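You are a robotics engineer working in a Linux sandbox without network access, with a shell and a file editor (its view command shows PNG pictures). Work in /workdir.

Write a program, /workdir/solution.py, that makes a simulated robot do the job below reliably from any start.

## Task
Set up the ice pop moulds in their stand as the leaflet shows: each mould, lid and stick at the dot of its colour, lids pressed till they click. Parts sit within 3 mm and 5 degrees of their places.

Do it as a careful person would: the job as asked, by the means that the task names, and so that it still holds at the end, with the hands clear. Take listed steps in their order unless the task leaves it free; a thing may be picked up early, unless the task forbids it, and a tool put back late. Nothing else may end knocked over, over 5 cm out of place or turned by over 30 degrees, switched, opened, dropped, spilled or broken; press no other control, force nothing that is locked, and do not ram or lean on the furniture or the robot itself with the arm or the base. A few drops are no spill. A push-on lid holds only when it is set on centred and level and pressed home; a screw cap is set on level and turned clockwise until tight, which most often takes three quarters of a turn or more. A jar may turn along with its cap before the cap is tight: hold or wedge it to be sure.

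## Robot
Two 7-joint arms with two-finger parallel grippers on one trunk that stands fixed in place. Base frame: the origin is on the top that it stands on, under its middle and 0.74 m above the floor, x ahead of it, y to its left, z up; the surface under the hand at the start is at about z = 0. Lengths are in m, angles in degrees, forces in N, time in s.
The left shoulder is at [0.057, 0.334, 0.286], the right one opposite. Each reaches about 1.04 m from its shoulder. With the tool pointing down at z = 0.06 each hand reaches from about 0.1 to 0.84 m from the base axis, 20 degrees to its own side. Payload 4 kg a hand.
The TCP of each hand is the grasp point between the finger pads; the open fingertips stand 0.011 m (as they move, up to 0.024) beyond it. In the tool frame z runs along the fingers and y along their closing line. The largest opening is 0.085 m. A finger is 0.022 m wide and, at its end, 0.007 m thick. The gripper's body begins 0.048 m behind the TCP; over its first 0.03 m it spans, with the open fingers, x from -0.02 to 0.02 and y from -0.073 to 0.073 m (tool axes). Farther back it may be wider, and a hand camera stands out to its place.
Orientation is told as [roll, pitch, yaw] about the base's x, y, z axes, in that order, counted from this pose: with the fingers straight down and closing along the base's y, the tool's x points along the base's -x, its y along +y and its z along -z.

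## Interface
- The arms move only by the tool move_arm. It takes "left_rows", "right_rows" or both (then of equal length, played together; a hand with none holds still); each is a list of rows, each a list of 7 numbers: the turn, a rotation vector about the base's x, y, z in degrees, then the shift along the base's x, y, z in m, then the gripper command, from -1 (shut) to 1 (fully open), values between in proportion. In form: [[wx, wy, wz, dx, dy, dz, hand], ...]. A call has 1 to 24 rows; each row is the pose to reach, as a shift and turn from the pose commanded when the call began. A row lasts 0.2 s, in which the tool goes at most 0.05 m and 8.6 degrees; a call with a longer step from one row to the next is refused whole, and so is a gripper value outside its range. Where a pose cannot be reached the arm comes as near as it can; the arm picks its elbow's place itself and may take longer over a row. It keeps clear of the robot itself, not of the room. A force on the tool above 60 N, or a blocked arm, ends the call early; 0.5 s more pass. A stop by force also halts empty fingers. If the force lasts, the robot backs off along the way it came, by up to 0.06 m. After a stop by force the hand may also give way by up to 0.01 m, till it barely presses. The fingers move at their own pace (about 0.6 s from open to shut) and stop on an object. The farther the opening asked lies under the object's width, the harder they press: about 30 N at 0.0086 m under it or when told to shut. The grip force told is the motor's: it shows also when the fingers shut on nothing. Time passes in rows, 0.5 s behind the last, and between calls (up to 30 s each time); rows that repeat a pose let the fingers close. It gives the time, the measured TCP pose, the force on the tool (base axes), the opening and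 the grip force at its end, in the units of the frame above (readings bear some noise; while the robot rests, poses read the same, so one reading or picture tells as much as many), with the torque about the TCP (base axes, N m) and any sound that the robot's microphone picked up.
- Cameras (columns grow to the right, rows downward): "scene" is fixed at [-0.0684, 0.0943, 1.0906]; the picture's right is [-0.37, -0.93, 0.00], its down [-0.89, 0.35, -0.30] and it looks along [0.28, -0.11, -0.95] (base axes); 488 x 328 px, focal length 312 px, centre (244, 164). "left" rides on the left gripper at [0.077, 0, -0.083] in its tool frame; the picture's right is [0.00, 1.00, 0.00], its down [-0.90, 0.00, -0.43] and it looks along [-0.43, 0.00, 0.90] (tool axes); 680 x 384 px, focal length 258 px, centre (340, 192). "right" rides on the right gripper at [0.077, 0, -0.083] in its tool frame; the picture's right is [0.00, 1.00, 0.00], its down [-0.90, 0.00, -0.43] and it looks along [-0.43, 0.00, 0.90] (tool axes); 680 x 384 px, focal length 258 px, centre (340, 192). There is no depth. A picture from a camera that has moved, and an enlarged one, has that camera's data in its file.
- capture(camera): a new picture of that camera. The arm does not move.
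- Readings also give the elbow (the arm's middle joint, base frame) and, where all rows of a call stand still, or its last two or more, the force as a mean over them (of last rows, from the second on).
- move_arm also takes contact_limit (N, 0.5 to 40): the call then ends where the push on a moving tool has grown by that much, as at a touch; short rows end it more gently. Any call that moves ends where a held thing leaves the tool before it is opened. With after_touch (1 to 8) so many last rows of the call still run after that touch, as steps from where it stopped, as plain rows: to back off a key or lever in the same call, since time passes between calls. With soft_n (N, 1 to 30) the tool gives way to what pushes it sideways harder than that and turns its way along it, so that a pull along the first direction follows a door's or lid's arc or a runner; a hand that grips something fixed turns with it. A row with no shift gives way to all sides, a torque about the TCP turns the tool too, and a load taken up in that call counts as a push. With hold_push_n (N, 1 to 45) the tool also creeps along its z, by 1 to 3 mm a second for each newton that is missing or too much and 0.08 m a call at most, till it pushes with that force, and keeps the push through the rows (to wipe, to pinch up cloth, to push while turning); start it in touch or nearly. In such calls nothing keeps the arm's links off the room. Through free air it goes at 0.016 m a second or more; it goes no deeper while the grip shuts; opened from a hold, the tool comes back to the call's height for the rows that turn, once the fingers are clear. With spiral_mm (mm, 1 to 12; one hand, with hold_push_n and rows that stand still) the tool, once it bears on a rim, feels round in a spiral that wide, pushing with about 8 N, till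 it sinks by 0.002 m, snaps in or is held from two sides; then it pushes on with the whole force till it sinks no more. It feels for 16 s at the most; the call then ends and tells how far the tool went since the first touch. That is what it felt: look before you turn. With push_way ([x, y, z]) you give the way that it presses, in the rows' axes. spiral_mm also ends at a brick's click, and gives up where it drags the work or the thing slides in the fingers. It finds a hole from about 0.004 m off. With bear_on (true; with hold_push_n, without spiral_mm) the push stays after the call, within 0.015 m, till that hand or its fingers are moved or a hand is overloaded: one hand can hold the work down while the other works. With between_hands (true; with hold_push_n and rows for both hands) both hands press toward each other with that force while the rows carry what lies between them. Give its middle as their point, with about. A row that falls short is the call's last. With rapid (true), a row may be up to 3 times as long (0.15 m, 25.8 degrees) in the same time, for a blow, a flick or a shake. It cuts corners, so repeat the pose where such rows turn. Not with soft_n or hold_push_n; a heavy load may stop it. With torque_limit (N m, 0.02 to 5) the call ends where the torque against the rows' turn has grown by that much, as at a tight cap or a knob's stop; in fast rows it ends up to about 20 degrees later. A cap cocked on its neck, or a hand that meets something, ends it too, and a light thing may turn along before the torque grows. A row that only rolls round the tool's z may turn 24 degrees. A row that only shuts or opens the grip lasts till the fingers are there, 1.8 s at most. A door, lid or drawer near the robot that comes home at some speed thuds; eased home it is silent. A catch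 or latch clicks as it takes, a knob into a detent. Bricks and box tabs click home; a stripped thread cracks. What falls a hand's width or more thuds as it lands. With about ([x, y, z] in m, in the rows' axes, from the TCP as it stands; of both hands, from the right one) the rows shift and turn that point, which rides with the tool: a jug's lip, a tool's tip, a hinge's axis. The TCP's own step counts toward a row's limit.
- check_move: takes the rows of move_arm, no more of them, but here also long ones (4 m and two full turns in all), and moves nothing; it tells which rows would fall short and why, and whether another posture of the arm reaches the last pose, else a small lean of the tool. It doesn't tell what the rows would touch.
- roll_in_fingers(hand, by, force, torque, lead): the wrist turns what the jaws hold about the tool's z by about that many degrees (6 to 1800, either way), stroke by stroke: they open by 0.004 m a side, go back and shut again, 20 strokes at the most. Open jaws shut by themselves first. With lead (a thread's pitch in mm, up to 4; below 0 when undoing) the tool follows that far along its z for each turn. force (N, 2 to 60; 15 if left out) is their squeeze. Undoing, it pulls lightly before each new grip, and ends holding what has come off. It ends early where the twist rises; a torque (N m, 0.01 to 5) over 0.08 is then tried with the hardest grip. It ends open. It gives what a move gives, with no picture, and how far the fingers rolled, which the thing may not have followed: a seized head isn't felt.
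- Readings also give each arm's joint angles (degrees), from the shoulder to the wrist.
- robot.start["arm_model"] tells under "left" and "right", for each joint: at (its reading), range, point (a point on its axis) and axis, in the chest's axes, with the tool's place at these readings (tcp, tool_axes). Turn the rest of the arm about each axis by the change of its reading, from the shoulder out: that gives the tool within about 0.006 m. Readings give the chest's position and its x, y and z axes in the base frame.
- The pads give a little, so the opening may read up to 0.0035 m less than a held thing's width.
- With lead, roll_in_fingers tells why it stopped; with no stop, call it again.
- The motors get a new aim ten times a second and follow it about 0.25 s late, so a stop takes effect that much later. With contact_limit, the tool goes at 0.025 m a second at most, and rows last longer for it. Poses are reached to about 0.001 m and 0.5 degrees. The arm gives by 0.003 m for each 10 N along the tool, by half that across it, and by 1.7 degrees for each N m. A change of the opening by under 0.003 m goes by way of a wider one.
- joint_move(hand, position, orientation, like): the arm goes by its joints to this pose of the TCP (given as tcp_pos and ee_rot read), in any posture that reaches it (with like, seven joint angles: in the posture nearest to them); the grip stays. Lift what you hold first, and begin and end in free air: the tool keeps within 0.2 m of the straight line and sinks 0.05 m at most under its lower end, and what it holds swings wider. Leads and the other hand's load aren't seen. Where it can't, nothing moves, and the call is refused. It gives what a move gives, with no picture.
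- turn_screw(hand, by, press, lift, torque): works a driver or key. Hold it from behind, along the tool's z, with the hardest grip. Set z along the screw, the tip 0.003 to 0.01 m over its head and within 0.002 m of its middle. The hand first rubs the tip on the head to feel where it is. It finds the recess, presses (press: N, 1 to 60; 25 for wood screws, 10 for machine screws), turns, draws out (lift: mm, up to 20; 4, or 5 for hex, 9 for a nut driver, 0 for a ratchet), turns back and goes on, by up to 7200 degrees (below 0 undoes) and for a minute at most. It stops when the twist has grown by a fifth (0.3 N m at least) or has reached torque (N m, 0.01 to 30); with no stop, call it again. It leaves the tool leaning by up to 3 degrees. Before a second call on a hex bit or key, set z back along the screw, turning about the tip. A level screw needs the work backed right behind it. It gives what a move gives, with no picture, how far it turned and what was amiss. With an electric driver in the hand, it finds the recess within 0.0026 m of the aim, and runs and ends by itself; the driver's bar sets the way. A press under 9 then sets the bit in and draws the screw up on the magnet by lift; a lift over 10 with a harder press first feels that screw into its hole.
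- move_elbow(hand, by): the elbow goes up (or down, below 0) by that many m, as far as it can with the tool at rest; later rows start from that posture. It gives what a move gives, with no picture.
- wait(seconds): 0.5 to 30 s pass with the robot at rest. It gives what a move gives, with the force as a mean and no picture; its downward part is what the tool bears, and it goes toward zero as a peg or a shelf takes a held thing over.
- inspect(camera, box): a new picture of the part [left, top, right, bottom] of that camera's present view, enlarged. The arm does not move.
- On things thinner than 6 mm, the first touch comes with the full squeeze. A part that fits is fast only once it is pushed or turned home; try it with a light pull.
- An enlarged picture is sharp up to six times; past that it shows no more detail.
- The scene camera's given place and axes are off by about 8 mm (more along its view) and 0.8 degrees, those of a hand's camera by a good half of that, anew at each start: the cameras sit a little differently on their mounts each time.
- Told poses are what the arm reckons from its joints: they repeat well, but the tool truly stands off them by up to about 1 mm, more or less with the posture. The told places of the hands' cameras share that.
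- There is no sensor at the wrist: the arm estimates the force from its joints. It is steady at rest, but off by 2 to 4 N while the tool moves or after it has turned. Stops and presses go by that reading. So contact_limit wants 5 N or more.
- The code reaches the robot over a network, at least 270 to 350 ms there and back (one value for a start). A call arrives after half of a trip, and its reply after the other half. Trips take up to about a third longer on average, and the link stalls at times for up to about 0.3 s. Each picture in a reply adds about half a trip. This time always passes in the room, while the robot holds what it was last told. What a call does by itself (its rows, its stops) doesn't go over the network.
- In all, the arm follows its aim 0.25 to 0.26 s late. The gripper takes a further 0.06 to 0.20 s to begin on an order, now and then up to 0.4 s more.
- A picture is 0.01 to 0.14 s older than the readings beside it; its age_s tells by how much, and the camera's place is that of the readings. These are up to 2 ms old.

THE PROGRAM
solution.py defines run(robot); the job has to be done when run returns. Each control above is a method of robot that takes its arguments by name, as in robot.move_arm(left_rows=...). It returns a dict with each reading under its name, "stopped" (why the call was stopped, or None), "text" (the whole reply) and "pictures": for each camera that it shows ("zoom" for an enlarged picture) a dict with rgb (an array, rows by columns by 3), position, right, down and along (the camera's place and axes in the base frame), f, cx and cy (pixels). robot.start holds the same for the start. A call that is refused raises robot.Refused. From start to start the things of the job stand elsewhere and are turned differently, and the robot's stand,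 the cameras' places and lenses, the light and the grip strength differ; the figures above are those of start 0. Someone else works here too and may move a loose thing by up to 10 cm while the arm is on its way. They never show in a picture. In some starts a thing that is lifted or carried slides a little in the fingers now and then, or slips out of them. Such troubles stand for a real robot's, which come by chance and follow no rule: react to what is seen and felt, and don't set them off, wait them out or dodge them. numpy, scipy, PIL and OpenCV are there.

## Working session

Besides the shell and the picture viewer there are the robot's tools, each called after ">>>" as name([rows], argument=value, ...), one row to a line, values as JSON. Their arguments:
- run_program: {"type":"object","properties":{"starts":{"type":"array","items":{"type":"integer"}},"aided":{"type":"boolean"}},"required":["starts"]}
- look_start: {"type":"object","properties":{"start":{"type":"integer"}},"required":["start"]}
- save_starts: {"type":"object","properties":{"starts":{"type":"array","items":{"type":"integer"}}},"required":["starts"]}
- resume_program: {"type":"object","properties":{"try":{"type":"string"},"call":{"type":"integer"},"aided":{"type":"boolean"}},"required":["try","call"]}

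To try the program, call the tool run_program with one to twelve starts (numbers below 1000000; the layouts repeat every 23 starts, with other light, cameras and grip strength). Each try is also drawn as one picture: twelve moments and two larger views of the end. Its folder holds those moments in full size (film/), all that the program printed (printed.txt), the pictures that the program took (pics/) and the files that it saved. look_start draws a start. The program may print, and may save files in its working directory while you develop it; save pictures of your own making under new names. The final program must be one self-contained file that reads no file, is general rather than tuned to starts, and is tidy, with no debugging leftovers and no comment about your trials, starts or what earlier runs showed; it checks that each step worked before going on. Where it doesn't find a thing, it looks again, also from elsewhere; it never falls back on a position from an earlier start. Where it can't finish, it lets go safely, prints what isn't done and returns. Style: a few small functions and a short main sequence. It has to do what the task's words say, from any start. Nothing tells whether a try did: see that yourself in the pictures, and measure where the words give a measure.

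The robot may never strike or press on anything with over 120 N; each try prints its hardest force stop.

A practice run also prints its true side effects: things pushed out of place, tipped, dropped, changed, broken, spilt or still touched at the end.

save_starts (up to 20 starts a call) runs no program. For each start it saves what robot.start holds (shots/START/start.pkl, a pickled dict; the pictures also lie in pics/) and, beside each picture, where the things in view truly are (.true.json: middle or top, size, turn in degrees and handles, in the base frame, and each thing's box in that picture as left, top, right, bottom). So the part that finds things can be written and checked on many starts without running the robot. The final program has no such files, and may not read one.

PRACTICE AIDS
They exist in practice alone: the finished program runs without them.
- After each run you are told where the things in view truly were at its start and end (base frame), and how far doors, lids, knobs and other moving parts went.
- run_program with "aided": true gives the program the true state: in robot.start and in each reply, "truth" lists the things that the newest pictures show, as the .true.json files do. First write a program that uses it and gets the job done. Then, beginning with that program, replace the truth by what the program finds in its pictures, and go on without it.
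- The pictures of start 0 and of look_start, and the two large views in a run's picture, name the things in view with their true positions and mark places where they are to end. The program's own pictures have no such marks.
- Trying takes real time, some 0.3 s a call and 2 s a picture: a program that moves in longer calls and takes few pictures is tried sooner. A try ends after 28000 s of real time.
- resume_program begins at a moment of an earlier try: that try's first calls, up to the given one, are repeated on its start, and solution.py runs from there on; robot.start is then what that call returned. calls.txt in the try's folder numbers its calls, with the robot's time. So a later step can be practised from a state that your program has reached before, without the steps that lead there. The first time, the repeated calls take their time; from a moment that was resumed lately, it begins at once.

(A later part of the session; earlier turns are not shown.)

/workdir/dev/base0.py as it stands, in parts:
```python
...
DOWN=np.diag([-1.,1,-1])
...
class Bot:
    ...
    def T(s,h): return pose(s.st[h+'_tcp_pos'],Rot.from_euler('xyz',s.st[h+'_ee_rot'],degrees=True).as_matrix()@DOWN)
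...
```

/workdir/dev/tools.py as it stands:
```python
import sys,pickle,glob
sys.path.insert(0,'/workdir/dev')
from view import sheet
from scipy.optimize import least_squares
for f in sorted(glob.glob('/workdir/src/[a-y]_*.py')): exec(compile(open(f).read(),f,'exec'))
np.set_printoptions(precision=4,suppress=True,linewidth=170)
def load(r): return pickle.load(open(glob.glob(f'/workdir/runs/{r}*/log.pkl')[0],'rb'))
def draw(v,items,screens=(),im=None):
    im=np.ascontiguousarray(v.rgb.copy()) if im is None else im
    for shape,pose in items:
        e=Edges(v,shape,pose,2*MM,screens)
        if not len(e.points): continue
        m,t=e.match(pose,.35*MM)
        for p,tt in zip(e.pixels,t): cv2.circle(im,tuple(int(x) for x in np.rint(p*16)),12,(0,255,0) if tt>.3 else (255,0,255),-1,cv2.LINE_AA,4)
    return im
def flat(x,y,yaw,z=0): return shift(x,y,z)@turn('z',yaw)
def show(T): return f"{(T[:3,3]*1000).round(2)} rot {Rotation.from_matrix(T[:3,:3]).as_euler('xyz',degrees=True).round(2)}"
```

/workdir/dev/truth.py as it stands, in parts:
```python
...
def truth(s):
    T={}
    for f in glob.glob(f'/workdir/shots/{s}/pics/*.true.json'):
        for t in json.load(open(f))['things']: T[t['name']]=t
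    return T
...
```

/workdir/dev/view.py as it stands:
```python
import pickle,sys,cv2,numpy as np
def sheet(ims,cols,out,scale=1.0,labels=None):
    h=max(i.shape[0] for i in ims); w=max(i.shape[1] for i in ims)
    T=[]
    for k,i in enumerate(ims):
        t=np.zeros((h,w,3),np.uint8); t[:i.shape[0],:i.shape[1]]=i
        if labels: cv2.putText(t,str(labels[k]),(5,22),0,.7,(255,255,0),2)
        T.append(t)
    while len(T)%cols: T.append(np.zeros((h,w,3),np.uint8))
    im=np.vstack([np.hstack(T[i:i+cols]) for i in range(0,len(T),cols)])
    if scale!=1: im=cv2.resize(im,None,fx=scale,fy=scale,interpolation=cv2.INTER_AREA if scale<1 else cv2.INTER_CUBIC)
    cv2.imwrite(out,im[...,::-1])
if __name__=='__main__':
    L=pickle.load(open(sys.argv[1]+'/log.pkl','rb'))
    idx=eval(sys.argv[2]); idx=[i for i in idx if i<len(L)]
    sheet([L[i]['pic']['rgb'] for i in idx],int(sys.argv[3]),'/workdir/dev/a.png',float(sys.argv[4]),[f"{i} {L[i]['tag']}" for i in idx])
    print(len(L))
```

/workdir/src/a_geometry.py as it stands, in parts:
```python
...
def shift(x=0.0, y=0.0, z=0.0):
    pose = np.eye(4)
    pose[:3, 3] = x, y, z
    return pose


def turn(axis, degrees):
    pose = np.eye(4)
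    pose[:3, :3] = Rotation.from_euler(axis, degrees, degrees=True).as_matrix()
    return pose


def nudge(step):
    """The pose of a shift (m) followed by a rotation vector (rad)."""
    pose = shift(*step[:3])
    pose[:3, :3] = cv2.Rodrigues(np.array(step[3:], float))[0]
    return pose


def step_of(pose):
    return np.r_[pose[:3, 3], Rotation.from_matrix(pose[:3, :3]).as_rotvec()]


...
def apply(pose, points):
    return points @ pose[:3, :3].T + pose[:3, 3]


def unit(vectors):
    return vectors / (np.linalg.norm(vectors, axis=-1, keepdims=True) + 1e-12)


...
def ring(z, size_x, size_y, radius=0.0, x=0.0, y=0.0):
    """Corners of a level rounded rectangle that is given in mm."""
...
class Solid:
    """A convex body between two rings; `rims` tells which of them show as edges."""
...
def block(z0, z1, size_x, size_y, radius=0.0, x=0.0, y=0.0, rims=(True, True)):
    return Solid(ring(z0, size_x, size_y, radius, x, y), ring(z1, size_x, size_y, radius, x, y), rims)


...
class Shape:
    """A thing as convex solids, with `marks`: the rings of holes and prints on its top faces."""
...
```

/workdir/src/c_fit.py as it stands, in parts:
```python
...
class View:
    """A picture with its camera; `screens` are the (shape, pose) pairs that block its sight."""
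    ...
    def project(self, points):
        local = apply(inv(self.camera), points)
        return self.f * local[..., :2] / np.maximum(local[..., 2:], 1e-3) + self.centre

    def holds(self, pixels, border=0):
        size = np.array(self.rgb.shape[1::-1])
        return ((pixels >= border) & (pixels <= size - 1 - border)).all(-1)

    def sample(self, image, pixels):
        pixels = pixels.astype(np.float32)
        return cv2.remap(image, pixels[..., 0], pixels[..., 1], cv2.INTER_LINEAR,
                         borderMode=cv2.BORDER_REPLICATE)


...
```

```bash
cd /workdir/src; cp b_parts.py ../dev/parts_param.py; cat > b_parts.py <<'E'


# ---------------------------------------------------------------- the things of the job (mm)

COLOURS = ("red", "orange", "yellow", "green", "blue", "purple")
SLOT_X = [46.0 * (i - 2.5) for i in range(6)]
POST_X, POST_Y = (-150.0, 150.0), 4.0


def post(x):
    return [block(8, 74, 16, 16, 8, x, POST_Y, rims=(False, True)),
            block(74, 83.5, 9.2, 9.2, 4.6, x, POST_Y, rims=(False, False)),
            Solid(ring(83.5, 9.2, 9.2, 4.6, x, POST_Y), ring(86, 6, 6, 3, x, POST_Y), (False, True))]


STAND = Shape([block(0, 6.5, 332, 92, rims=(False, True)), *post(POST_X[0]), *post(POST_X[1])],
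              [ring(8.2, 16.3, 16.3, 8.15, x, -35) for x in SLOT_X], 3 * MM)
PLATE = Shape([block(0, 9, 324, 58, rims=(False, True))],
              [ring(9, 25.6, 45.6, x=x) for x in SLOT_X] + [ring(9, 10.2, 10.2, 5.1, x) for x in POST_X], 3 * MM)
MOULD = Shape([Solid(ring(0, 19.5, 38.3, 3), ring(72, 24.1, 43.6, 3), (True, False)), block(72, 84, 29, 50, 3.6)],
              [ring(84, 19.4, 39.4, 1.8)])
LID = Shape([block(0, 6, 18.5, 37.5, 2, rims=(True, False)), block(6, 10, 29, 50, 3),
             block(10, 22, 14, 24, 2.8, rims=(False, True))], [ring(22, 7, 14.4, 0.8)], 0.9 * MM)
STICK = Shape([Solid(ring(0, 1, 5.7), ring(4, 2.1, 9.7), (True, False)),
               block(4, 74, 2.1, 9.7, rims=(False, False)), block(74, 77, 10, 20, 2),
               block(77, 105.5, 6.4, 14, 2, rims=(False, False)),
               Solid(ring(105.5, 6.4, 14, 2), ring(110, 5, 9.8, 1.5), (False, True))], (), 0.9 * MM)

MOUNT = shift(0.0769, 0, -0.0833) @ turn("y", -25.5) @ turn("z", 90)
E
cd ../dev; cat > c1.py <<'E'
from tools import *
from truth import truth
SH=dict(mould=MOULD,lid=LID,stick=STICK,plate=PLATE,stand=STAND)
rows=[]; tabs=[]
for s in list(range(23))+list(range(100,120)):
    d=pickle.load(open(f'../shots/{s}/start.pkl','rb')); T=truth(s)
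    for h in ('left','right'):
        v=View(d['pictures'][h]); im=v.smooth
        g=np.stack(np.meshgrid(np.arange(.05,.5,.01),np.arange(-.5,.45,.01),[0]),-1).reshape(-1,3); px=v.project(g); px=px[v.holds(px)&(px[:,1]<240)]
        c=v.sample(im,px[:,None])[:,0]; blue=c[:,2]>c[:,0]*1.15; tab=np.median(c[blue],0); tabs.append(tab)
        for n,t in T.items():
            k=n.split()[-1]; z=t['foot_top_z'][0]
            P=flat(*t['centre'][:2],t['yaw'],z); px=v.project(apply(P,SH[k].points))
            if not v.holds(px,4).all() or px[:,1].max()>245: continue
            P,q=fit(SH[k],P,[v],[3,3,0,0,0,2],[9,9,0,0,0,0])
            if q<.5: continue
            m=np.zeros(im.shape[:2],np.uint8)
            for so in SH[k].solids[(2 if k=='stick' else 0):]: cv2.fillConvexPoly(m,cv2.convexHull(np.rint(v.project(apply(P,so.points))).astype(np.int32)),1)
            if k in('plate','stand'):
                for r in SH[k].marks: cv2.fillConvexPoly(m,np.rint(v.project(apply(P,r))).astype(np.int32),0)
            m=cv2.erode(m,np.ones((3,3) if k=='stick' else (5,5),np.uint8))>0
            if m.sum()>5: rows.append((s,h,n,tab,im[m]))
pickle.dump(rows,open('cols.pkl','wb'))
tabs=np.array(tabs); print(np.percentile(tabs,[0,10,50,90,100],axis=0)); print(np.percentile(np.log(tabs/tabs[:,1:2]),[0,10,50,90,100],axis=0))
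ref=np.median(tabs,0)
for n in sorted({r[2] for r in rows}):
  for wb in (0,1):
    c=np.vstack([r[4]*((ref/r[3]) if wb else 1) for r in rows if r[2]==n]).astype(np.float32)
    hsv=cv2.cvtColor(c[None]/255,cv2.COLOR_RGB2HSV)[0]; H=(hsv[:,0]+30)%360-30
    print(f'{n:14s}',wb,sum(r[2]==n for r in rows),'H',np.percentile(H,[3,15,50,85,97]).round(),'S',np.percentile(hsv[:,1],[3,15,50,85,97]).round(2),'V',np.percentile(hsv[:,2],[3,15,50,85,97]).round(2))
print(cv2.cvtColor(ref[None,None].astype(np.float32)/255,cv2.COLOR_RGB2HSV))
E
python3 c1.py
```

```text
[[ 66.2275  79.2307  93.2504]
 [ 81.7141  97.4046 113.2579]
 [ 96.6691 112.2114 129.4913]
 [111.978  129.7037 149.2068]
 [124.9428 148.1314 171.2091]]
[[-0.2545  0.      0.0887]
 [-0.1897  0.      0.1013]
 [-0.1566  0.      0.138 ]
 [-0.1178  0.      0.1842]
 [-0.0784  0.      0.2225]]
blue mould     0 33 H [211. 212. 214. 216. 218.] S [0.38 0.44 0.51 0.69 0.81] V [0.1  0.19 0.37 0.73 0.87]
blue mould     1 33 H [212. 212. 214. 215. 218.] S [0.41 0.46 0.5  0.69 0.81] V [0.1  0.19 0.38 0.74 0.85]
blue stick     0 31 H [214. 215. 217. 219. 230.] S [0.37 0.59 0.68 0.71 0.73] V [0.29 0.4  0.52 0.64 0.74]
blue stick     1 31 H [215. 216. 217. 219. 230.] S [0.37 0.59 0.68 0.7  0.72] V [0.3  0.41 0.52 0.63 0.74]
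green lid      0 3 H [117. 118. 123. 127. 129.] S [0.48 0.5  0.53 0.57 0.63] V [0.24 0.3  0.4  0.5  0.6 ]
green lid      1 3 H [118. 119. 120. 122. 125.] S [0.47 0.49 0.52 0.55 0.61] V [0.25 0.31 0.38 0.46 0.53]
green stick    0 37 H [ 98. 118. 124. 130. 135.] S [0.36 0.45 0.52 0.55 0.57] V [0.27 0.36 0.46 0.55 0.65]
green stick    1 37 H [ 98. 120. 124. 127. 133.] S [0.37 0.45 0.51 0.54 0.56] V [0.29 0.38 0.47 0.55 0.64]
mould stand    0 2 H [200. 204. 209. 214. 218.] S [0.06 0.07 0.11 0.13 0.14] V [0.22 0.32 0.36 0.38 0.38]
mould stand    1 2 H [201. 207. 214. 218. 223.] S [0.06 0.07 0.09 0.1  0.11] V [0.21 0.3  0.34 0.35 0.36]
orange lid     0 17 H [22. 24. 25. 26. 28.] S [0.22 0.77 0.82 0.88 0.94] V [0.28 0.4  0.57 0.73 0.83]
orange lid     1 17 H [ 22.  24.  25.  26. 205.] S [0.21 0.77 0.82 0.88 0.94] V [0.28 0.4  0.57 0.68 0.75]
orange mould   0 2 H [11. 21. 25. 28. 29.] S [0.24 0.5  0.6  0.83 0.89] V [0.14 0.18 0.4  0.88 0.97]
orange mould   1 2 H [11. 21. 25. 29. 29.] S [0.21 0.48 0.58 0.82 0.88] V [0.13 0.16 0.37 0.81 0.88]
orange stick   0 35 H [20. 23. 25. 26. 28.] S [0.53 0.69 0.77 0.82 0.84] V [0.37 0.48 0.6  0.73 0.86]
orange stick   1 35 H [20. 23. 25. 26. 27.] S [0.54 0.69 0.78 0.82 0.84] V [0.38 0.5  0.61 0.73 0.87]
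purple mould   0 2 H [265. 271. 275. 280. 280.] S [0.3  0.31 0.39 0.5  0.66] V [0.03 0.09 0.35 0.7  0.72]
purple mould   1 2 H [261. 266. 268. 269. 271.] S [0.34 0.35 0.42 0.52 0.68] V [0.04 0.1  0.38 0.76 0.8 ]
purple stick   0 38 H [225. 261. 266. 272. 287.] S [0.32 0.44 0.52 0.55 0.57] V [0.26 0.34 0.45 0.57 0.67]
purple stick   1 38 H [227. 265. 267. 270. 287.] S [0.31 0.44 0.52 0.54 0.56] V [0.27 0.36 0.46 0.55 0.65]
red lid        0 3 H [2. 3. 4. 4. 5.] S [0.69 0.72 0.76 0.81 0.88] V [0.29 0.42 0.59 0.69 0.77]
red lid        1 3 H [2. 3. 3. 4. 4.] S [0.67 0.7  0.74 0.79 0.87] V [0.27 0.39 0.54 0.62 0.68]
red mould      0 45 H [-15.  -4.   1.   4.   5.] S [0.27 0.4  0.49 0.67 0.8 ] V [0.13 0.21 0.37 0.73 0.85]
red mould      1 45 H [-14.  -4.   1.   3.   4.] S [0.28 0.4  0.48 0.67 0.79] V [0.13 0.21 0.37 0.72 0.84]
red stick      0 26 H [ -4.  -1.   1.   4. 217.] S [0.49 0.64 0.69 0.73 0.76] V [0.32 0.4  0.51 0.64 0.75]
red stick      1 26 H [ -4.   0.   1.   4. 217.] S [0.49 0.65 0.7  0.73 0.76] V [0.34 0.42 0.52 0.64 0.74]
slotted plate  0 50 H [ 21.  38.  87. 206. 224.] S [0.01 0.02 0.05 0.08 0.1 ] V [0.62 0.68 0.77 0.88 0.97]
slotted plate  1 50 H [ 26.  41.  74. 153. 211.] S [0.   0.01 0.01 0.02 0.03] V [0.65 0.71 0.77 0.83 0.87]
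yellow mould   0 31 H [41. 44. 48. 52. 59.] S [0.28 0.45 0.56 0.74 0.88] V [0.11 0.22 0.4  0.83 0.95]
yellow mould   1 31 H [42. 45. 48. 51. 54.] S [0.28 0.45 0.55 0.74 0.88] V [0.11 0.23 0.39 0.82 0.93]
yellow stick   0 24 H [ 1. 35. 48. 50. 52.] S [0.51 0.65 0.75 0.8  0.82] V [0.35 0.46 0.59 0.7  0.84]
yellow stick   1 24 H [ 1. 34. 47. 49. 50.] S [0.52 0.66 0.75 0.8  0.82] V [0.37 0.5  0.61 0.73 0.86]
[[[211.5881   0.2535   0.5078]]]
```

```bash
cd /workdir/src; cat > d_kin.py <<'E'


# ---------------------------------------------------------------- the arms' geometry

SIDE = {"left": 1, "right": -1}
UPPER_ARM, FOREARM, HAND = 0.4208, 0.3143, 0.3095
JOINT_LIMITS = np.array([165, 115, 165, 141, 165, 112, 160])


def shoulder(side):
    return np.array([0.06, 0.33 * side, 0.285])


def rot(axis, degrees):
    c, s = np.cos(degrees * DEG), np.sin(degrees * DEG)
    return np.array([[c, 0, s], [0, 1, 0], [-s, 0, c]] if axis == "y" else [[c, -s, 0], [s, c, 0], [0, 0, 1]])


def forward(side, joints):
    """The tool's pose, and the places of shoulder, elbow and wrist, at these joint angles."""
    q = joints * [-side, 1, side, 1, side, 1, side]
    upper = rot("z", q[0]) @ rot("y", q[1])
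    lower = upper @ rot("z", q[2]) @ rot("y", q[3])
    elbow = shoulder(side) + UPPER_ARM * upper[:, 2]
    wrist = elbow + FOREARM * lower[:, 2]
    tool = np.eye(4)
    tool[:3, :3] = lower @ rot("z", q[4]) @ rot("y", q[5]) @ rot("z", q[6] + 180)
    tool[:3, 3] = wrist + HAND * tool[:3, 2]
    return tool, np.array([shoulder(side), elbow, wrist])


def backward(side, tool, swivel=0.0):
    """Joint angles for a tool pose, the elbow `swivel` degrees off upright; None if out of reach."""
    line = tool[:3, 3] - HAND * tool[:3, 2] - shoulder(side)
    length = np.linalg.norm(line)
    if not 0.2 < length < UPPER_ARM + FOREARM - 0.012:
        return None
    ahead = line / length
    aside = unit(np.cross(UP, ahead))
    outward = np.cos(swivel * DEG) * np.cross(ahead, aside) + np.sin(swivel * DEG) * aside
    cosine = (UPPER_ARM ** 2 + length ** 2 - FOREARM ** 2) / (2 * UPPER_ARM * length)
    upper = cosine * ahead + np.sqrt(1 - cosine ** 2) * outward
    sense = 1 if upper[:2] @ ahead[:2] >= 0 else -1
    q = [np.arctan2(sense * upper[1], sense * upper[0]) / DEG, sense * np.arccos(upper[2]) / DEG]
    frame = rot("z", q[0]) @ rot("y", q[1])
    for direction in (unit(line - UPPER_ARM * upper), tool[:3, 2]):
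        x, y, z = frame.T @ direction
        q += [np.arctan2(y, x) / DEG, np.arccos(np.clip(z, -1, 1)) / DEG]
        frame = frame @ rot("z", q[-2]) @ rot("y", q[-1])
    x, y, _ = frame.T @ tool[:3, 0]
    joints = np.array(q + [np.arctan2(-y, -x) / DEG]) * [-side, 1, side, 1, side, 1, side]
    return joints if (np.abs(joints) <= JOINT_LIMITS).all() else None


def upright_tool(x, y, z, yaw):
    return shift(x, y, z) @ turn("z", yaw) @ DOWN
E
cd ../dev; cat > k1.py <<'E'
from tools import *
for r in ('005','006'):
  for l in load(r)[::7]:
    for h in ('left','right'):
        q=np.array(l['st'][h+'_joint angles']); T,pts=forward(SIDE[h],q); d=gap(T,l['T'][h]); qq=backward(SIDE[h],l['T'][h])
        if h==l['cam']: print(h,round(d[0],4),round(d[1],2),np.linalg.norm(pts[1]-l['st'][h+'_elbow']).round(3),q,None if qq is None else (qq.round(),np.round(gap(forward(SIDE[h],qq)[0],l['T'][h]),6)))
# leaflet corners from the scene zoom
v=View(dict(rgb=np.zeros((328,488,3),np.uint8),position=[-0.0684,0.0943,1.0906],right=[-0.3657,-0.9307,0.],down=[-0.8876,0.3488,-0.3008],along=[0.2799,-0.11,-0.9537],f=931.8,cx=270.8,cy=489.))
def ray(u,w): return v.camera[:3,:3]@np.array([(u/1.5-270.8)/931.8,(w/1.5-489)/931.8,1])
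c=v.camera[:3,3]; g=lambda u,w:c-ray(u,w)*c[2]/ray(u,w)[2]
a,b=g(238,481),g(667,298); e=unit(b-a); r=ray(112,138); t=(a-c)@e/(r@e); print(a,b,np.linalg.norm(b-a),c+t*r,c+t*r-a,g(155,308)-a)
E
python3 k1.py; grep joint_move ../runs/006_start0/calls.txt -B1
```

```text
right 0.0127 0.1 0.011 [-12.6  32.  -60.2  89.4  18.5  78.8 111.1] (array([ 25.,  20.,  -0.,  91.,  -7.,  77., 137.]), array([0., 0.]))
right 0.0105 0.09 0.009 [ -1.7  21.4 -47.3 107.1  18.2  59.3  66.6] (array([ 34.,  15.,  -0., 108.,   0.,  57.,  85.]), array([0., 0.]))
right 0.0052 0.11 0.007 [ 39.3  13.7 -23.7 107.1  22.   65.4 -23. ] (array([ 59.,  12.,   0., 108.,  16.,  64., -17.]), array([0., 0.]))
right 0.0038 0.07 0.006 [ 32.7   2.3 -16.1 113.7   9.9  57.8 -53.3] (array([ 49.,   2.,   0., 114.,   9.,  58., -53.]), array([0., 0.]))
right 0.0034 0.03 0.005 [ 20.4  -3.8 -14.1 127.6  -3.8  41.2 -82.1] (array([ 36.,  -4.,   0., 128.,  -2.,  41., -85.]), array([0., 0.]))
right 0.0024 0.13 0.006 [  46.7   30.5   -6.4   92.6   13.4   69.6 -148.7] (array([  51.,   30.,   -0.,   93.,   10.,   69., -146.]), array([0., 0.]))
right 0.0031 0.12 0.005 [ 22.3  -8.6  13.  115.4   2.1  73.  -10. ] (array([  7.,  -8.,  -0., 115.,   0.,  73.,  -7.]), array([0., 0.]))
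left 0.0095 0.11 0.008 [ 31.1  40.6 -42.9  76.8  27.4  73.3  44.7] (array([54., 34.,  0., 78., -0., 69., 65.]), array([0., 0.]))
left 0.0033 0.16 0.005 [ 65.5  37.6  -9.5  67.5  19.6  81.6 -27.6] (array([ 71.,  37.,  -0.,  68.,  14.,  81., -24.]), array([0., 0.]))
left 0.0027 0.04 0.006 [  69.5   17.5    9.6  102.5    3.4   46.4 -112.6] (array([  62.,   18.,    0.,  102.,    8.,   47., -117.]), array([0., 0.]))
left 0.0146 0.23 0.012 [-39.2  83.4 -72.5 132.7  85.  -17.9  11.5] None
left 0.0153 0.19 0.012 [-39.2  83.4 -72.4 132.7  85.  -17.9  11.5] None
left 0.0153 0.19 0.012 [-39.2  83.4 -72.4 132.7  85.  -17.9  11.5] None
left 0.0143 0.14 0.011 [-37.1  77.3 -66.3 132.4  87.1 -26.4   8.5] None
[0.5189 0.0203 0.    ] [ 0.5508 -0.4033  0.    ] 0.4247793231250716 [0.6676 0.0315 0.2641] [0.1487 0.0112 0.2641] [0.1918 0.0121 0.    ]
1 3.9 s move_arm
2 8.8 s joint_move
--
27 37.0 s move_arm
28 44.4 s joint_move
```

```bash
cd /workdir/src; cat > g_hand.py <<'E'


# ---------------------------------------------------------------- moving a hand

class Trouble(Exception):
    """A step did not work out; the part in question has to be found and taken anew."""


def spaced(poses, speed):
    """Poses one row apart along a path, with a soft start and stop."""
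    steps = [step_of(inv(a) @ b) for a, b in zip(poses, poses[1:])]
    efforts = [max(np.linalg.norm(s[:3]) / 0.046, np.linalg.norm(s[3:]) / (8 * DEG), 1e-6) / speed for s in steps]
    marks = np.r_[0, np.cumsum(efforts)]
    count = int(np.ceil(marks[-1] + 1.2)) if marks[-1] > 0.4 else 1
    paces = np.minimum(1, 0.4 + 0.6 * np.minimum(np.arange(count), np.arange(count)[::-1]))
    result = []
    for mark in marks[-1] * np.cumsum(paces) / paces.sum():
        i = min(np.searchsorted(marks, mark, "right") - 1, len(steps) - 1)
        result.append(poses[i] @ nudge(steps[i] * (mark - marks[i]) / efforts[i]))
    return result


class Hand:
    """One arm with its gripper and camera."""

    def __init__(self, robot, name):
        self.robot, self.name, self.side = robot, name, SIDE[name]
        self.correction = np.eye(4)
        self.balance = np.ones(3)
        self.grip = 1.0
        self.note(robot.start)

    def note(self, reply):
        self.pose = shift(*reply[self.name + "_tcp_pos"])
        self.pose[:3, :3] = Rotation.from_euler("xyz", reply[self.name + "_ee_rot"], degrees=True).as_matrix()
        self.pose = self.pose @ DOWN
        self.joints = np.array(reply[self.name + "_joint angles"])
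        self.opening = reply[self.name + "_opening"]
        self.force = np.array(reply[self.name + "_force"])
        self.text = reply["text"]

    def rows(self, start, poses):
        turns = [Rotation.from_matrix(p[:3, :3] @ start[:3, :3].T).as_rotvec(degrees=True) for p in poses]
        return {self.name + "_rows": [[*map(float, np.r_[w, p[:3, 3] - start[:3, 3]]), self.grip]
                                      for w, p in zip(turns, poses)]}

    def follow(self, path, speed=1.0, **options):
        """Goes through the poses of `path`; tells whether it got to the end unhindered."""
        poses = [self.pose] + spaced([self.pose, *path], speed)
        for first in range(0, len(poses) - 1, 24):
            reply = self.robot.move_arm(**self.rows(poses[first], poses[first + 1:first + 25]), **options)
            self.note(reply)
            if reply["stopped"] or "out of reach" in reply["text"]:
                return False
        return True

    def swing(self, joints):
        """Takes up a posture by moving the joints."""
        pose = forward(self.side, joints)[0] @ DOWN
        angles = Rotation.from_matrix(pose[:3, :3]).as_euler("xyz", degrees=True)
        self.note(self.robot.joint_move(hand=self.name, position=pose[:3, 3].tolist(),
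                                        orientation=angles.tolist(), like=joints.tolist()))

    def set_opening(self, width):
        self.grip = float(np.clip(width / 0.0425 - 1, -1, 1))
        self.note(self.robot.move_arm(**self.rows(self.pose, [self.pose])))

    def look(self, points=None):
        """A new view, enlarged to the given points if there are any."""
        if points is None:
            picture = self.robot.capture(camera=self.name)["pictures"][self.name]
        else:
            picture = self.robot.inspect(camera=self.name, box=self.box_around(points))["pictures"]["zoom"]
        view = View(picture, self.correction)
        self.pose = view.told @ inv(MOUNT)
        return view
E
cd ../dev; cat > e4.py <<'E'


import pickle, time
LOG=[]
def keep(hand,tag,p): LOG.append(dict(tag=tag,cam=hand.name,pic=p,w=hand.opening,pose=hand.pose,q=hand.joints))
def glide(hand,q):
    q0=backward(hand.side,hand.pose)
    ok=hand.follow([forward(hand.side,q0+(q-q0)*s)[0] for s in np.linspace(0,1,12)[1:]])
    print(hand.name,ok,q.round(),hand.joints.round())
def run(robot):
    t0=time.time(); print('began',time.strftime('%X'))
    H=[Hand(robot,n) for n in ('left','right')]
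    park=lambda h:backward(h.side,upright_tool(0.23,0.38*h.side,0.45,180+15*h.side))
    try:
        for h in H:
            h.follow([shift(0,0,0.4-h.pose[2,3])@h.pose])
        for h in H[::-1]:
            h.swing(park(h)); print(h.name,h.joints,robot.wait(seconds=.5)['t'])
        for h in H:
            s=h.side
            h.set_opening(0.05)
            for x,y,yaw in ((0.36,0.33,90),(0.36,0.2,180),(0.36,0.05,-90),(0.38,-0.1,90)):
                glide(h,backward(s,upright_tool(x,y*s,0.38,yaw*s)))
                keep(h,'survey',robot.capture(camera=h.name)['pictures'][h.name])
            keep(h,'fingers',robot.inspect(camera=h.name,box=[220,215,460,350])['pictures']['zoom'])
            glide(h,park(h))
        if abs(robot.start['left_tcp_pos'][1]-0.2128)<1e-3:
            L,R=H
            L.swing(backward(1,shift(.4,.08,.33)@turn('z',90)@turn('y',75)@DOWN,-20))
            for yaw,w in ((-90,.02),(-90,.07),(180,.07)):
                glide(R,backward(-1,upright_tool(.4,-.12,.25,yaw))); R.set_opening(w)
                keep(L,'hand',robot.inspect(camera='left',box=[120,0,560,250])['pictures']['zoom']); LOG[-1].update(other=R.pose,ow=R.opening)
    finally:
        pickle.dump(LOG,open('log.pkl','wb')); print('took',time.time()-t0)
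E
cat > build.sh <<'E'
#!/bin/bash
cd /workdir; cat src/[a-y]_*.py "$@" > solution.py; python3 -m py_compile solution.py && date
E
chmod +x build.sh; ./build.sh dev/e4.py
```

```text
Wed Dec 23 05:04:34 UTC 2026
```

>>> run_program(starts=[0,7,15,13], aided=true)

```text
start 0: the program ran to its end; ended at 92 s after 38 calls; force stops 0; side effects: none; picture: runs/009_start0/film.png
truly, at the start (base frame, m): mould stand middle [0.278, -0.103, 0.043], turned -93.0 degrees; slotted plate middle [0.396, -0.109, 0.005], turned -86.0 degrees; red mould middle [0.348, 0.111, 0.042], turned -174.0 degrees; red stick middle [0.463, -0.512, 0.06], turned -86.0 degrees; orange mould middle [0.267, 0.164, 0.042], turned 15.0 degrees; orange stick middle [0.458, -0.438, 0.06], turned -86.0 degrees; yellow mould middle [0.348, 0.281, 0.042], turned -107.0 degrees; yellow stick middle [0.466, -0.546, 0.06], turned -86.0 degrees; green mould middle [0.101, 0.127, 0.042], turned 60.0 degrees; green stick middle [0.452, -0.365, 0.06], turned -86.0 degrees; blue mould middle [0.433, 0.174, 0.042], turned -145.0 degrees; blue stick middle [0.46, -0.475, 0.06], turned -86.0 degrees; purple mould middle [0.195, 0.234, 0.042], turned 128.0 degrees; purple stick middle [0.455, -0.402, 0.06], turned -86.0 degrees; red lid middle [0.235, -0.488, 0.011], turned 80.0 degrees; orange lid middle [0.378, -0.505, 0.011], turned -59.0 degrees
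truly, at the end (base frame, m): mould stand middle [0.278, -0.103, 0.043], turned -93.0 degrees; slotted plate middle [0.396, -0.109, 0.005], turned -86.0 degrees; red mould middle [0.348, 0.111, 0.042], turned -174.0 degrees; red stick middle [0.463, -0.512, 0.06], turned -86.0 degrees; orange mould middle [0.267, 0.164, 0.042], turned 15.0 degrees; orange stick middle [0.458, -0.438, 0.06], turned -86.0 degrees; yellow mould middle [0.348, 0.281, 0.042], turned -107.0 degrees; yellow stick middle [0.466, -0.546, 0.06], turned -86.0 degrees; green mould middle [0.101, 0.127, 0.042], turned 60.0 degrees; green stick middle [0.452, -0.365, 0.06], turned -86.0 degrees; blue mould middle [0.433, 0.174, 0.042], turned -145.0 degrees; blue stick middle [0.46, -0.475, 0.06], turned -86.0 degrees; purple mould middle [0.195, 0.234, 0.042], turned 128.0 degrees; purple stick middle [0.455, -0.402, 0.06], turned -86.0 degrees; red lid middle [0.235, -0.488, 0.011], turned 80.0 degrees; orange lid middle [0.378, -0.505, 0.011], turned -59.0 degrees
began 05:04:53
right [-1.680e+01 -1.780e+01 -1.000e-01  9.430e+01  1.000e-01  1.035e+02
  2.000e+00] 11.8
left [-1.650e+01 -1.790e+01  1.000e-01  9.450e+01  2.000e-01  1.033e+02
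  1.600e+00] 20.7
left True [ 0. -2.  0. 95.  0. 87. 90.] [ 3. -2.  3. 95.  0. 87. 90.]
left True [ 23.   2.   0.  91.  -0.  87. -23.] [ 15.   2.  -8.  91.   0.  87. -24.]
left True [  43.   13.   -0.   78.    0.   89. -133.] [  37.   14.   -8.   78.    2.   89. -135.]
left True [53. 32. -0. 49.  0. 99. 37.] [ 37.  38. -42.  47.  25. 102.  23.]
left True [-16. -18.  -0.  94.  -0. 104.   1.] [-32. -18.  -8.  94.  -3. 104.   9.]
right True [-0. -2. -0. 95. -0. 87. 90.] [ 3. -2.  3. 95.  0. 87. 90.]
right True [ 23.   2.   0.  91.  -0.  87. -23.] [ 15.   2.  -9.  91.   1.  87. -24.]
right True [  43.   13.   -0.   78.    0.   89. -133.] [  36.   14.   -9.   78.    2.   89. -135.]
right True [53. 32. -0. 49.  0. 99. 37.] [ 38.  37. -40.  47.  24. 102.  23.]
right True [-16. -18.  -0.  94.  -0. 104.   1.] [-32. -18.  -8.  94.  -3. 103.   8.]
right True [32. 16. -0. 99.  0. 65. 58.] [  4.  20. -37.  98.  13.  67.  45.]
right True [32. 16. -0. 99.  0. 65. 58.] [  4.  20. -37.  98.  13.  66.  46.]
right True [ 32.  16.  -0.  99.   0.  65. -32.] [ 18.  17. -18.  98.   6.  66. -37.]
took 77.87773704528809

start 7: the program ran to its end; ended at 71 s after 28 calls; force stops 0; side effects: none; picture: runs/009_start7/film.png
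truly, at the start (base frame, m): mould stand middle [0.272, -0.205, 0.043], turned -93.0 degrees; slotted plate middle [0.395, -0.147, 0.005], turned -91.0 degrees; red mould middle [0.3, 0.009, 0.042], turned 15.0 degrees; red stick middle [0.522, -0.514, 0.06], turned -62.0 degrees; orange mould middle [0.082, -0.076, 0.042], turned -141.0 degrees; orange stick middle [0.487, -0.449, 0.06], turned -62.0 degrees; yellow mould middle [0.273, 0.206, 0.042], turned -18.0 degrees; yellow stick middle [0.539, -0.544, 0.06], turned -62.0 degrees; green mould middle [0.228, 0.127, 0.042], turned -36.0 degrees; green stick middle [0.452, -0.384, 0.06], turned -62.0 degrees; blue mould middle [0.303, 0.093, 0.042], turned 174.0 degrees; blue stick middle [0.505, -0.481, 0.06], turned -62.0 degrees; purple mould middle [0.158, 0.062, 0.042], turned -82.0 degrees; purple stick middle [0.469, -0.416, 0.06], turned -62.0 degrees; red lid middle [0.244, -0.473, 0.011], turned -95.0 degrees; orange lid middle [0.275, -0.567, 0.011], turned 23.0 degrees
truly, at the end (base frame, m): mould stand middle [0.272, -0.205, 0.043], turned -93.0 degrees; slotted plate middle [0.395, -0.147, 0.005], turned -91.0 degrees; red mould middle [0.3, 0.009, 0.042], turned 15.0 degrees; red stick middle [0.522, -0.514, 0.06], turned -62.0 degrees; orange mould middle [0.082, -0.076, 0.042], turned -141.0 degrees; orange stick middle [0.487, -0.449, 0.06], turned -62.0 degrees; yellow mould middle [0.273, 0.206, 0.042], turned -18.0 degrees; yellow stick middle [0.539, -0.544, 0.06], turned -62.0 degrees; green mould middle [0.228, 0.127, 0.042], turned -36.0 degrees; green stick middle [0.452, -0.384, 0.06], turned -62.0 degrees; blue mould middle [0.303, 0.093, 0.042], turned 174.0 degrees; blue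 stick middle [0.505, -0.481, 0.06], turned -62.0 degrees; purple mould middle [0.158, 0.062, 0.042], turned -82.0 degrees; purple stick middle [0.469, -0.416, 0.06], turned -62.0 degrees; red lid middle [0.244, -0.473, 0.011], turned -95.0 degrees; orange lid middle [0.275, -0.567, 0.011], turned 23.0 degrees
began 05:04:56
right [-15.7 -17.8   0.6  94.4   0.3 103.4   1.4] 12.6
left [-1.610e+01 -1.780e+01  5.000e-01  9.440e+01  1.000e-01  1.034e+02
  1.800e+00] 21.8
left True [ 0. -2.  0. 95.  0. 87. 90.] [ 4. -2.  4. 95.  0. 87. 90.]
left True [ 23.   2.   0.  91.  -0.  87. -23.] [ 16.   2.  -8.  91.   1.  87. -24.]
left True [  43.   13.   -0.   78.    0.   89. -133.] [  37.   13.   -8.   78.    2.   89. -135.]
left True [53. 32. -0. 49.  0. 99. 37.] [ 37.  37. -42.  48.  24. 101.  23.]
left True [-16. -18.  -0.  94.  -0. 104.   1.] [-32. -18.  -8.  94.  -3. 103.   8.]
right True [-0. -2. -0. 95. -0. 87. 90.] [ 4. -2.  4. 95.  0. 87. 90.]
right True [ 23.   2.   0.  91.  -0.  87. -23.] [ 15.   2.  -8.  91.   0.  87. -23.]
right True [  43.   13.   -0.   78.    0.   89. -133.] [  37.   14.   -8.   78.    2.   89. -135.]
right True [53. 32. -0. 49.  0. 99. 37.] [ 37.  38. -42.  47.  24. 102.  23.]
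right True [-16. -18.  -0.  94.  -0. 104.   1.] [-32. -18.  -8.  94.  -3. 103.   8.]
took 64.45365595817566

start 15: the program ran to its end; ended at 71 s after 28 calls; force stops 0; side effects: none; picture: runs/009_start15/film.png
truly, at the start (base frame, m): mould stand middle [0.424, -0.205, 0.043], turned -161.0 degrees; slotted plate middle [0.453, 0.006, 0.005], turned 0.0 degrees; red mould middle [0.222, -0.014, 0.042], turned -106.0 degrees; red stick middle [0.779, 0.031, 0.06], turned -34.0 degrees; orange mould middle [0.194, -0.212, 0.042], turned 166.0 degrees; orange stick middle [0.718, 0.073, 0.06], turned -34.0 degrees; yellow mould middle [0.116, -0.115, 0.042], turned -109.0 degrees; yellow stick middle [0.807, 0.012, 0.06], turned -34.0 degrees; green mould middle [0.2, -0.118, 0.042], turned -38.0 degrees; green stick middle [0.657, 0.114, 0.06], turned -34.0 degrees; blue mould middle [0.234, 0.043, 0.042], turned 92.0 degrees; blue stick middle [0.748, 0.052, 0.06], turned -34.0 degrees; purple mould middle [0.047, -0.231, 0.042], turned -88.0 degrees; purple stick middle [0.687, 0.094, 0.06], turned -34.0 degrees; red lid middle [0.746, -0.194, 0.011], turned -69.0 degrees; orange lid middle [0.864, -0.104, 0.011], turned 171.0 degrees
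truly, at the end (base frame, m): mould stand middle [0.424, -0.205, 0.043], turned -161.0 degrees; slotted plate middle [0.453, 0.006, 0.005], turned 0.0 degrees; red mould middle [0.222, -0.014, 0.042], turned -106.0 degrees; red stick middle [0.779, 0.031, 0.06], turned -34.0 degrees; orange mould middle [0.194, -0.212, 0.042], turned 166.0 degrees; orange stick middle [0.718, 0.073, 0.06], turned -34.0 degrees; yellow mould middle [0.116, -0.115, 0.042], turned -109.0 degrees; yellow stick middle [0.807, 0.012, 0.06], turned -34.0 degrees; green mould middle [0.2, -0.118, 0.042], turned -38.0 degrees; green stick middle [0.657, 0.114, 0.06], turned -34.0 degrees; blue mould middle [0.234, 0.043, 0.042], turned 92.0 degrees; blue stick middle [0.748, 0.052, 0.06], turned -34.0 degrees; purple mould middle [0.047, -0.231, 0.042], turned -88.0 degrees; purple stick middle [0.687, 0.094, 0.06], turned -34.0 degrees; red lid middle [0.746, -0.194, 0.011], turned -69.0 degrees; orange lid middle [0.864, -0.104, 0.011], turned 171.0 degrees
began 05:04:54
right [-14.6 -17.8   1.5  94.4   0.2 103.5   1.1] 12.4
left [-15.9 -17.9   0.6  94.4   0.2 103.3   1.5] 21.7
left True [ 0. -2.  0. 95.  0. 87. 90.] [ 4. -2.  4. 95.  0. 87. 90.]
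left True [ 23.   2.   0.  91.  -0.  87. -23.] [ 16.   2.  -8.  91.   1.  87. -24.]
left True [  43.   13.   -0.   78.    0.   89. -133.] [  37.   14.   -8.   78.    2.   89. -136.]
left True [53. 32. -0. 49.  0. 99. 37.] [ 37.  37. -42.  48.  24. 101.  23.]
left True [-16. -18.  -0.  94.  -0. 104.   1.] [-32. -18.  -9.  94.  -3. 104.   9.]
right True [-0. -2. -0. 95. -0. 87. 90.] [ 5. -2.  5. 95.  0. 87. 90.]
right True [ 23.   2.   0.  91.  -0.  87. -23.] [ 16.   2.  -7.  91.  -0.  87. -23.]
right True [  43.   13.   -0.   78.    0.   89. -133.] [  38.   14.   -7.   78.    2.   89. -134.]
right True [53. 32. -0. 49.  0. 99. 37.] [ 37.  37. -40.  48.  23. 101.  23.]
right True [-16. -18.  -0.  94.  -0. 104.   1.] [-32. -18.  -8.  94.  -3. 104.   8.]
took 60.17745280265808

start 13: the program ran to its end; ended at 73 s after 28 calls; force stops 0; side effects: none; picture: runs/009_start13/film.png
truly, at the start (base frame, m): mould stand middle [0.237, 0.065, 0.043], turned -92.0 degrees; slotted plate middle [0.389, 0.088, 0.005], turned -96.0 degrees; red mould middle [0.354, 0.307, 0.042], turned 50.0 degrees; red stick middle [0.427, -0.323, 0.06], turned -95.0 degrees; orange mould middle [0.204, 0.28, 0.042], turned -108.0 degrees; orange stick middle [0.433, -0.249, 0.06], turned -95.0 degrees; yellow mould middle [0.291, 0.507, 0.042], turned -9.0 degrees; yellow stick middle [0.424, -0.357, 0.06], turned -95.0 degrees; green mould middle [0.171, 0.4, 0.042], turned -98.0 degrees; green stick middle [0.438, -0.175, 0.06], turned -95.0 degrees; blue mould middle [0.381, 0.415, 0.042], turned 68.0 degrees; blue stick middle [0.43, -0.286, 0.06], turned -95.0 degrees; purple mould middle [0.229, 0.466, 0.042], turned -96.0 degrees; purple stick middle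 [0.435, -0.212, 0.06], turned -95.0 degrees; red lid middle [0.238, -0.219, 0.011], turned 91.0 degrees; orange lid middle [0.266, -0.287, 0.011], turned 123.0 degrees
truly, at the end (base frame, m): mould stand middle [0.237, 0.065, 0.043], turned -92.0 degrees; slotted plate middle [0.389, 0.088, 0.005], turned -96.0 degrees; red mould middle [0.354, 0.307, 0.042], turned 50.0 degrees; red stick middle [0.427, -0.323, 0.06], turned -95.0 degrees; orange mould middle [0.204, 0.28, 0.042], turned -108.0 degrees; orange stick middle [0.433, -0.249, 0.06], turned -95.0 degrees; yellow mould middle [0.291, 0.507, 0.042], turned -9.0 degrees; yellow stick middle [0.424, -0.357, 0.06], turned -95.0 degrees; green mould middle [0.171, 0.4, 0.042], turned -98.0 degrees; green stick middle [0.438, -0.175, 0.06], turned -95.0 degrees; blue mould middle [0.381, 0.415, 0.042], turned 68.0 degrees; blue stick middle [0.43, -0.286, 0.06], turned -95.0 degrees; purple mould middle [0.229, 0.466, 0.042], turned -96.0 degrees; purple stick middle [0.435, -0.212, 0.06], turned -95.0 degrees; red lid middle [0.238, -0.219, 0.011], turned 91.0 degrees; orange lid middle [0.266, -0.287, 0.011], turned 123.0 degrees
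began 05:04:58
right [-15.6 -18.    0.7  94.5   0.2 103.2   1.4] 12.3
left [-15.5 -17.8   0.9  94.4   0.2 103.4   1.5] 22.4
left True [ 0. -2.  0. 95.  0. 87. 90.] [ 4. -2.  4. 95.  0. 87. 90.]
left True [ 23.   2.   0.  91.  -0.  87. -23.] [ 16.   2.  -8.  91.   1.  87. -24.]
left True [  43.   13.   -0.   78.    0.   89. -133.] [  37.   13.   -8.   78.    2.   89. -135.]
left True [53. 32. -0. 49.  0. 99. 37.] [ 37.  37. -41.  48.  24. 102.  23.]
left True [-16. -18.  -0.  94.  -0. 104.   1.] [-32. -18.  -8.  94.  -3. 104.   8.]
right True [-0. -2. -0. 95. -0. 87. 90.] [ 4. -2.  4. 95.  0. 87. 90.]
right True [ 23.   2.   0.  91.  -0.  87. -23.] [ 16.   2.  -8.  91.   0.  87. -24.]
right True [  43.   13.   -0.   78.    0.   89. -133.] [  37.   14.   -8.   78.    2.   89. -135.]
right True [53. 32. -0. 49.  0. 99. 37.] [ 37.  37. -41.  48.  24. 102.  23.]
right True [-16. -18.  -0.  94.  -0. 104.   1.] [-32. -18.  -9.  94.  -3. 104.   8.]
took 59.804933071136475
```

```bash
cd /workdir; ls runs; grep -h -e began -e took runs/0{09,1}*/printed.txt
```

```text
002_start1
004_start0
005_start0
006_start0
007_start0
009_start0
009_start13
009_start15
009_start7
began 05:04:53
took 77.87773704528809
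began 05:04:58
took 59.804933071136475
began 05:04:54
took 60.17745280265808
began 05:04:56
took 64.45365595817566grep: runs/01*/printed.txt: No such file or directory
```

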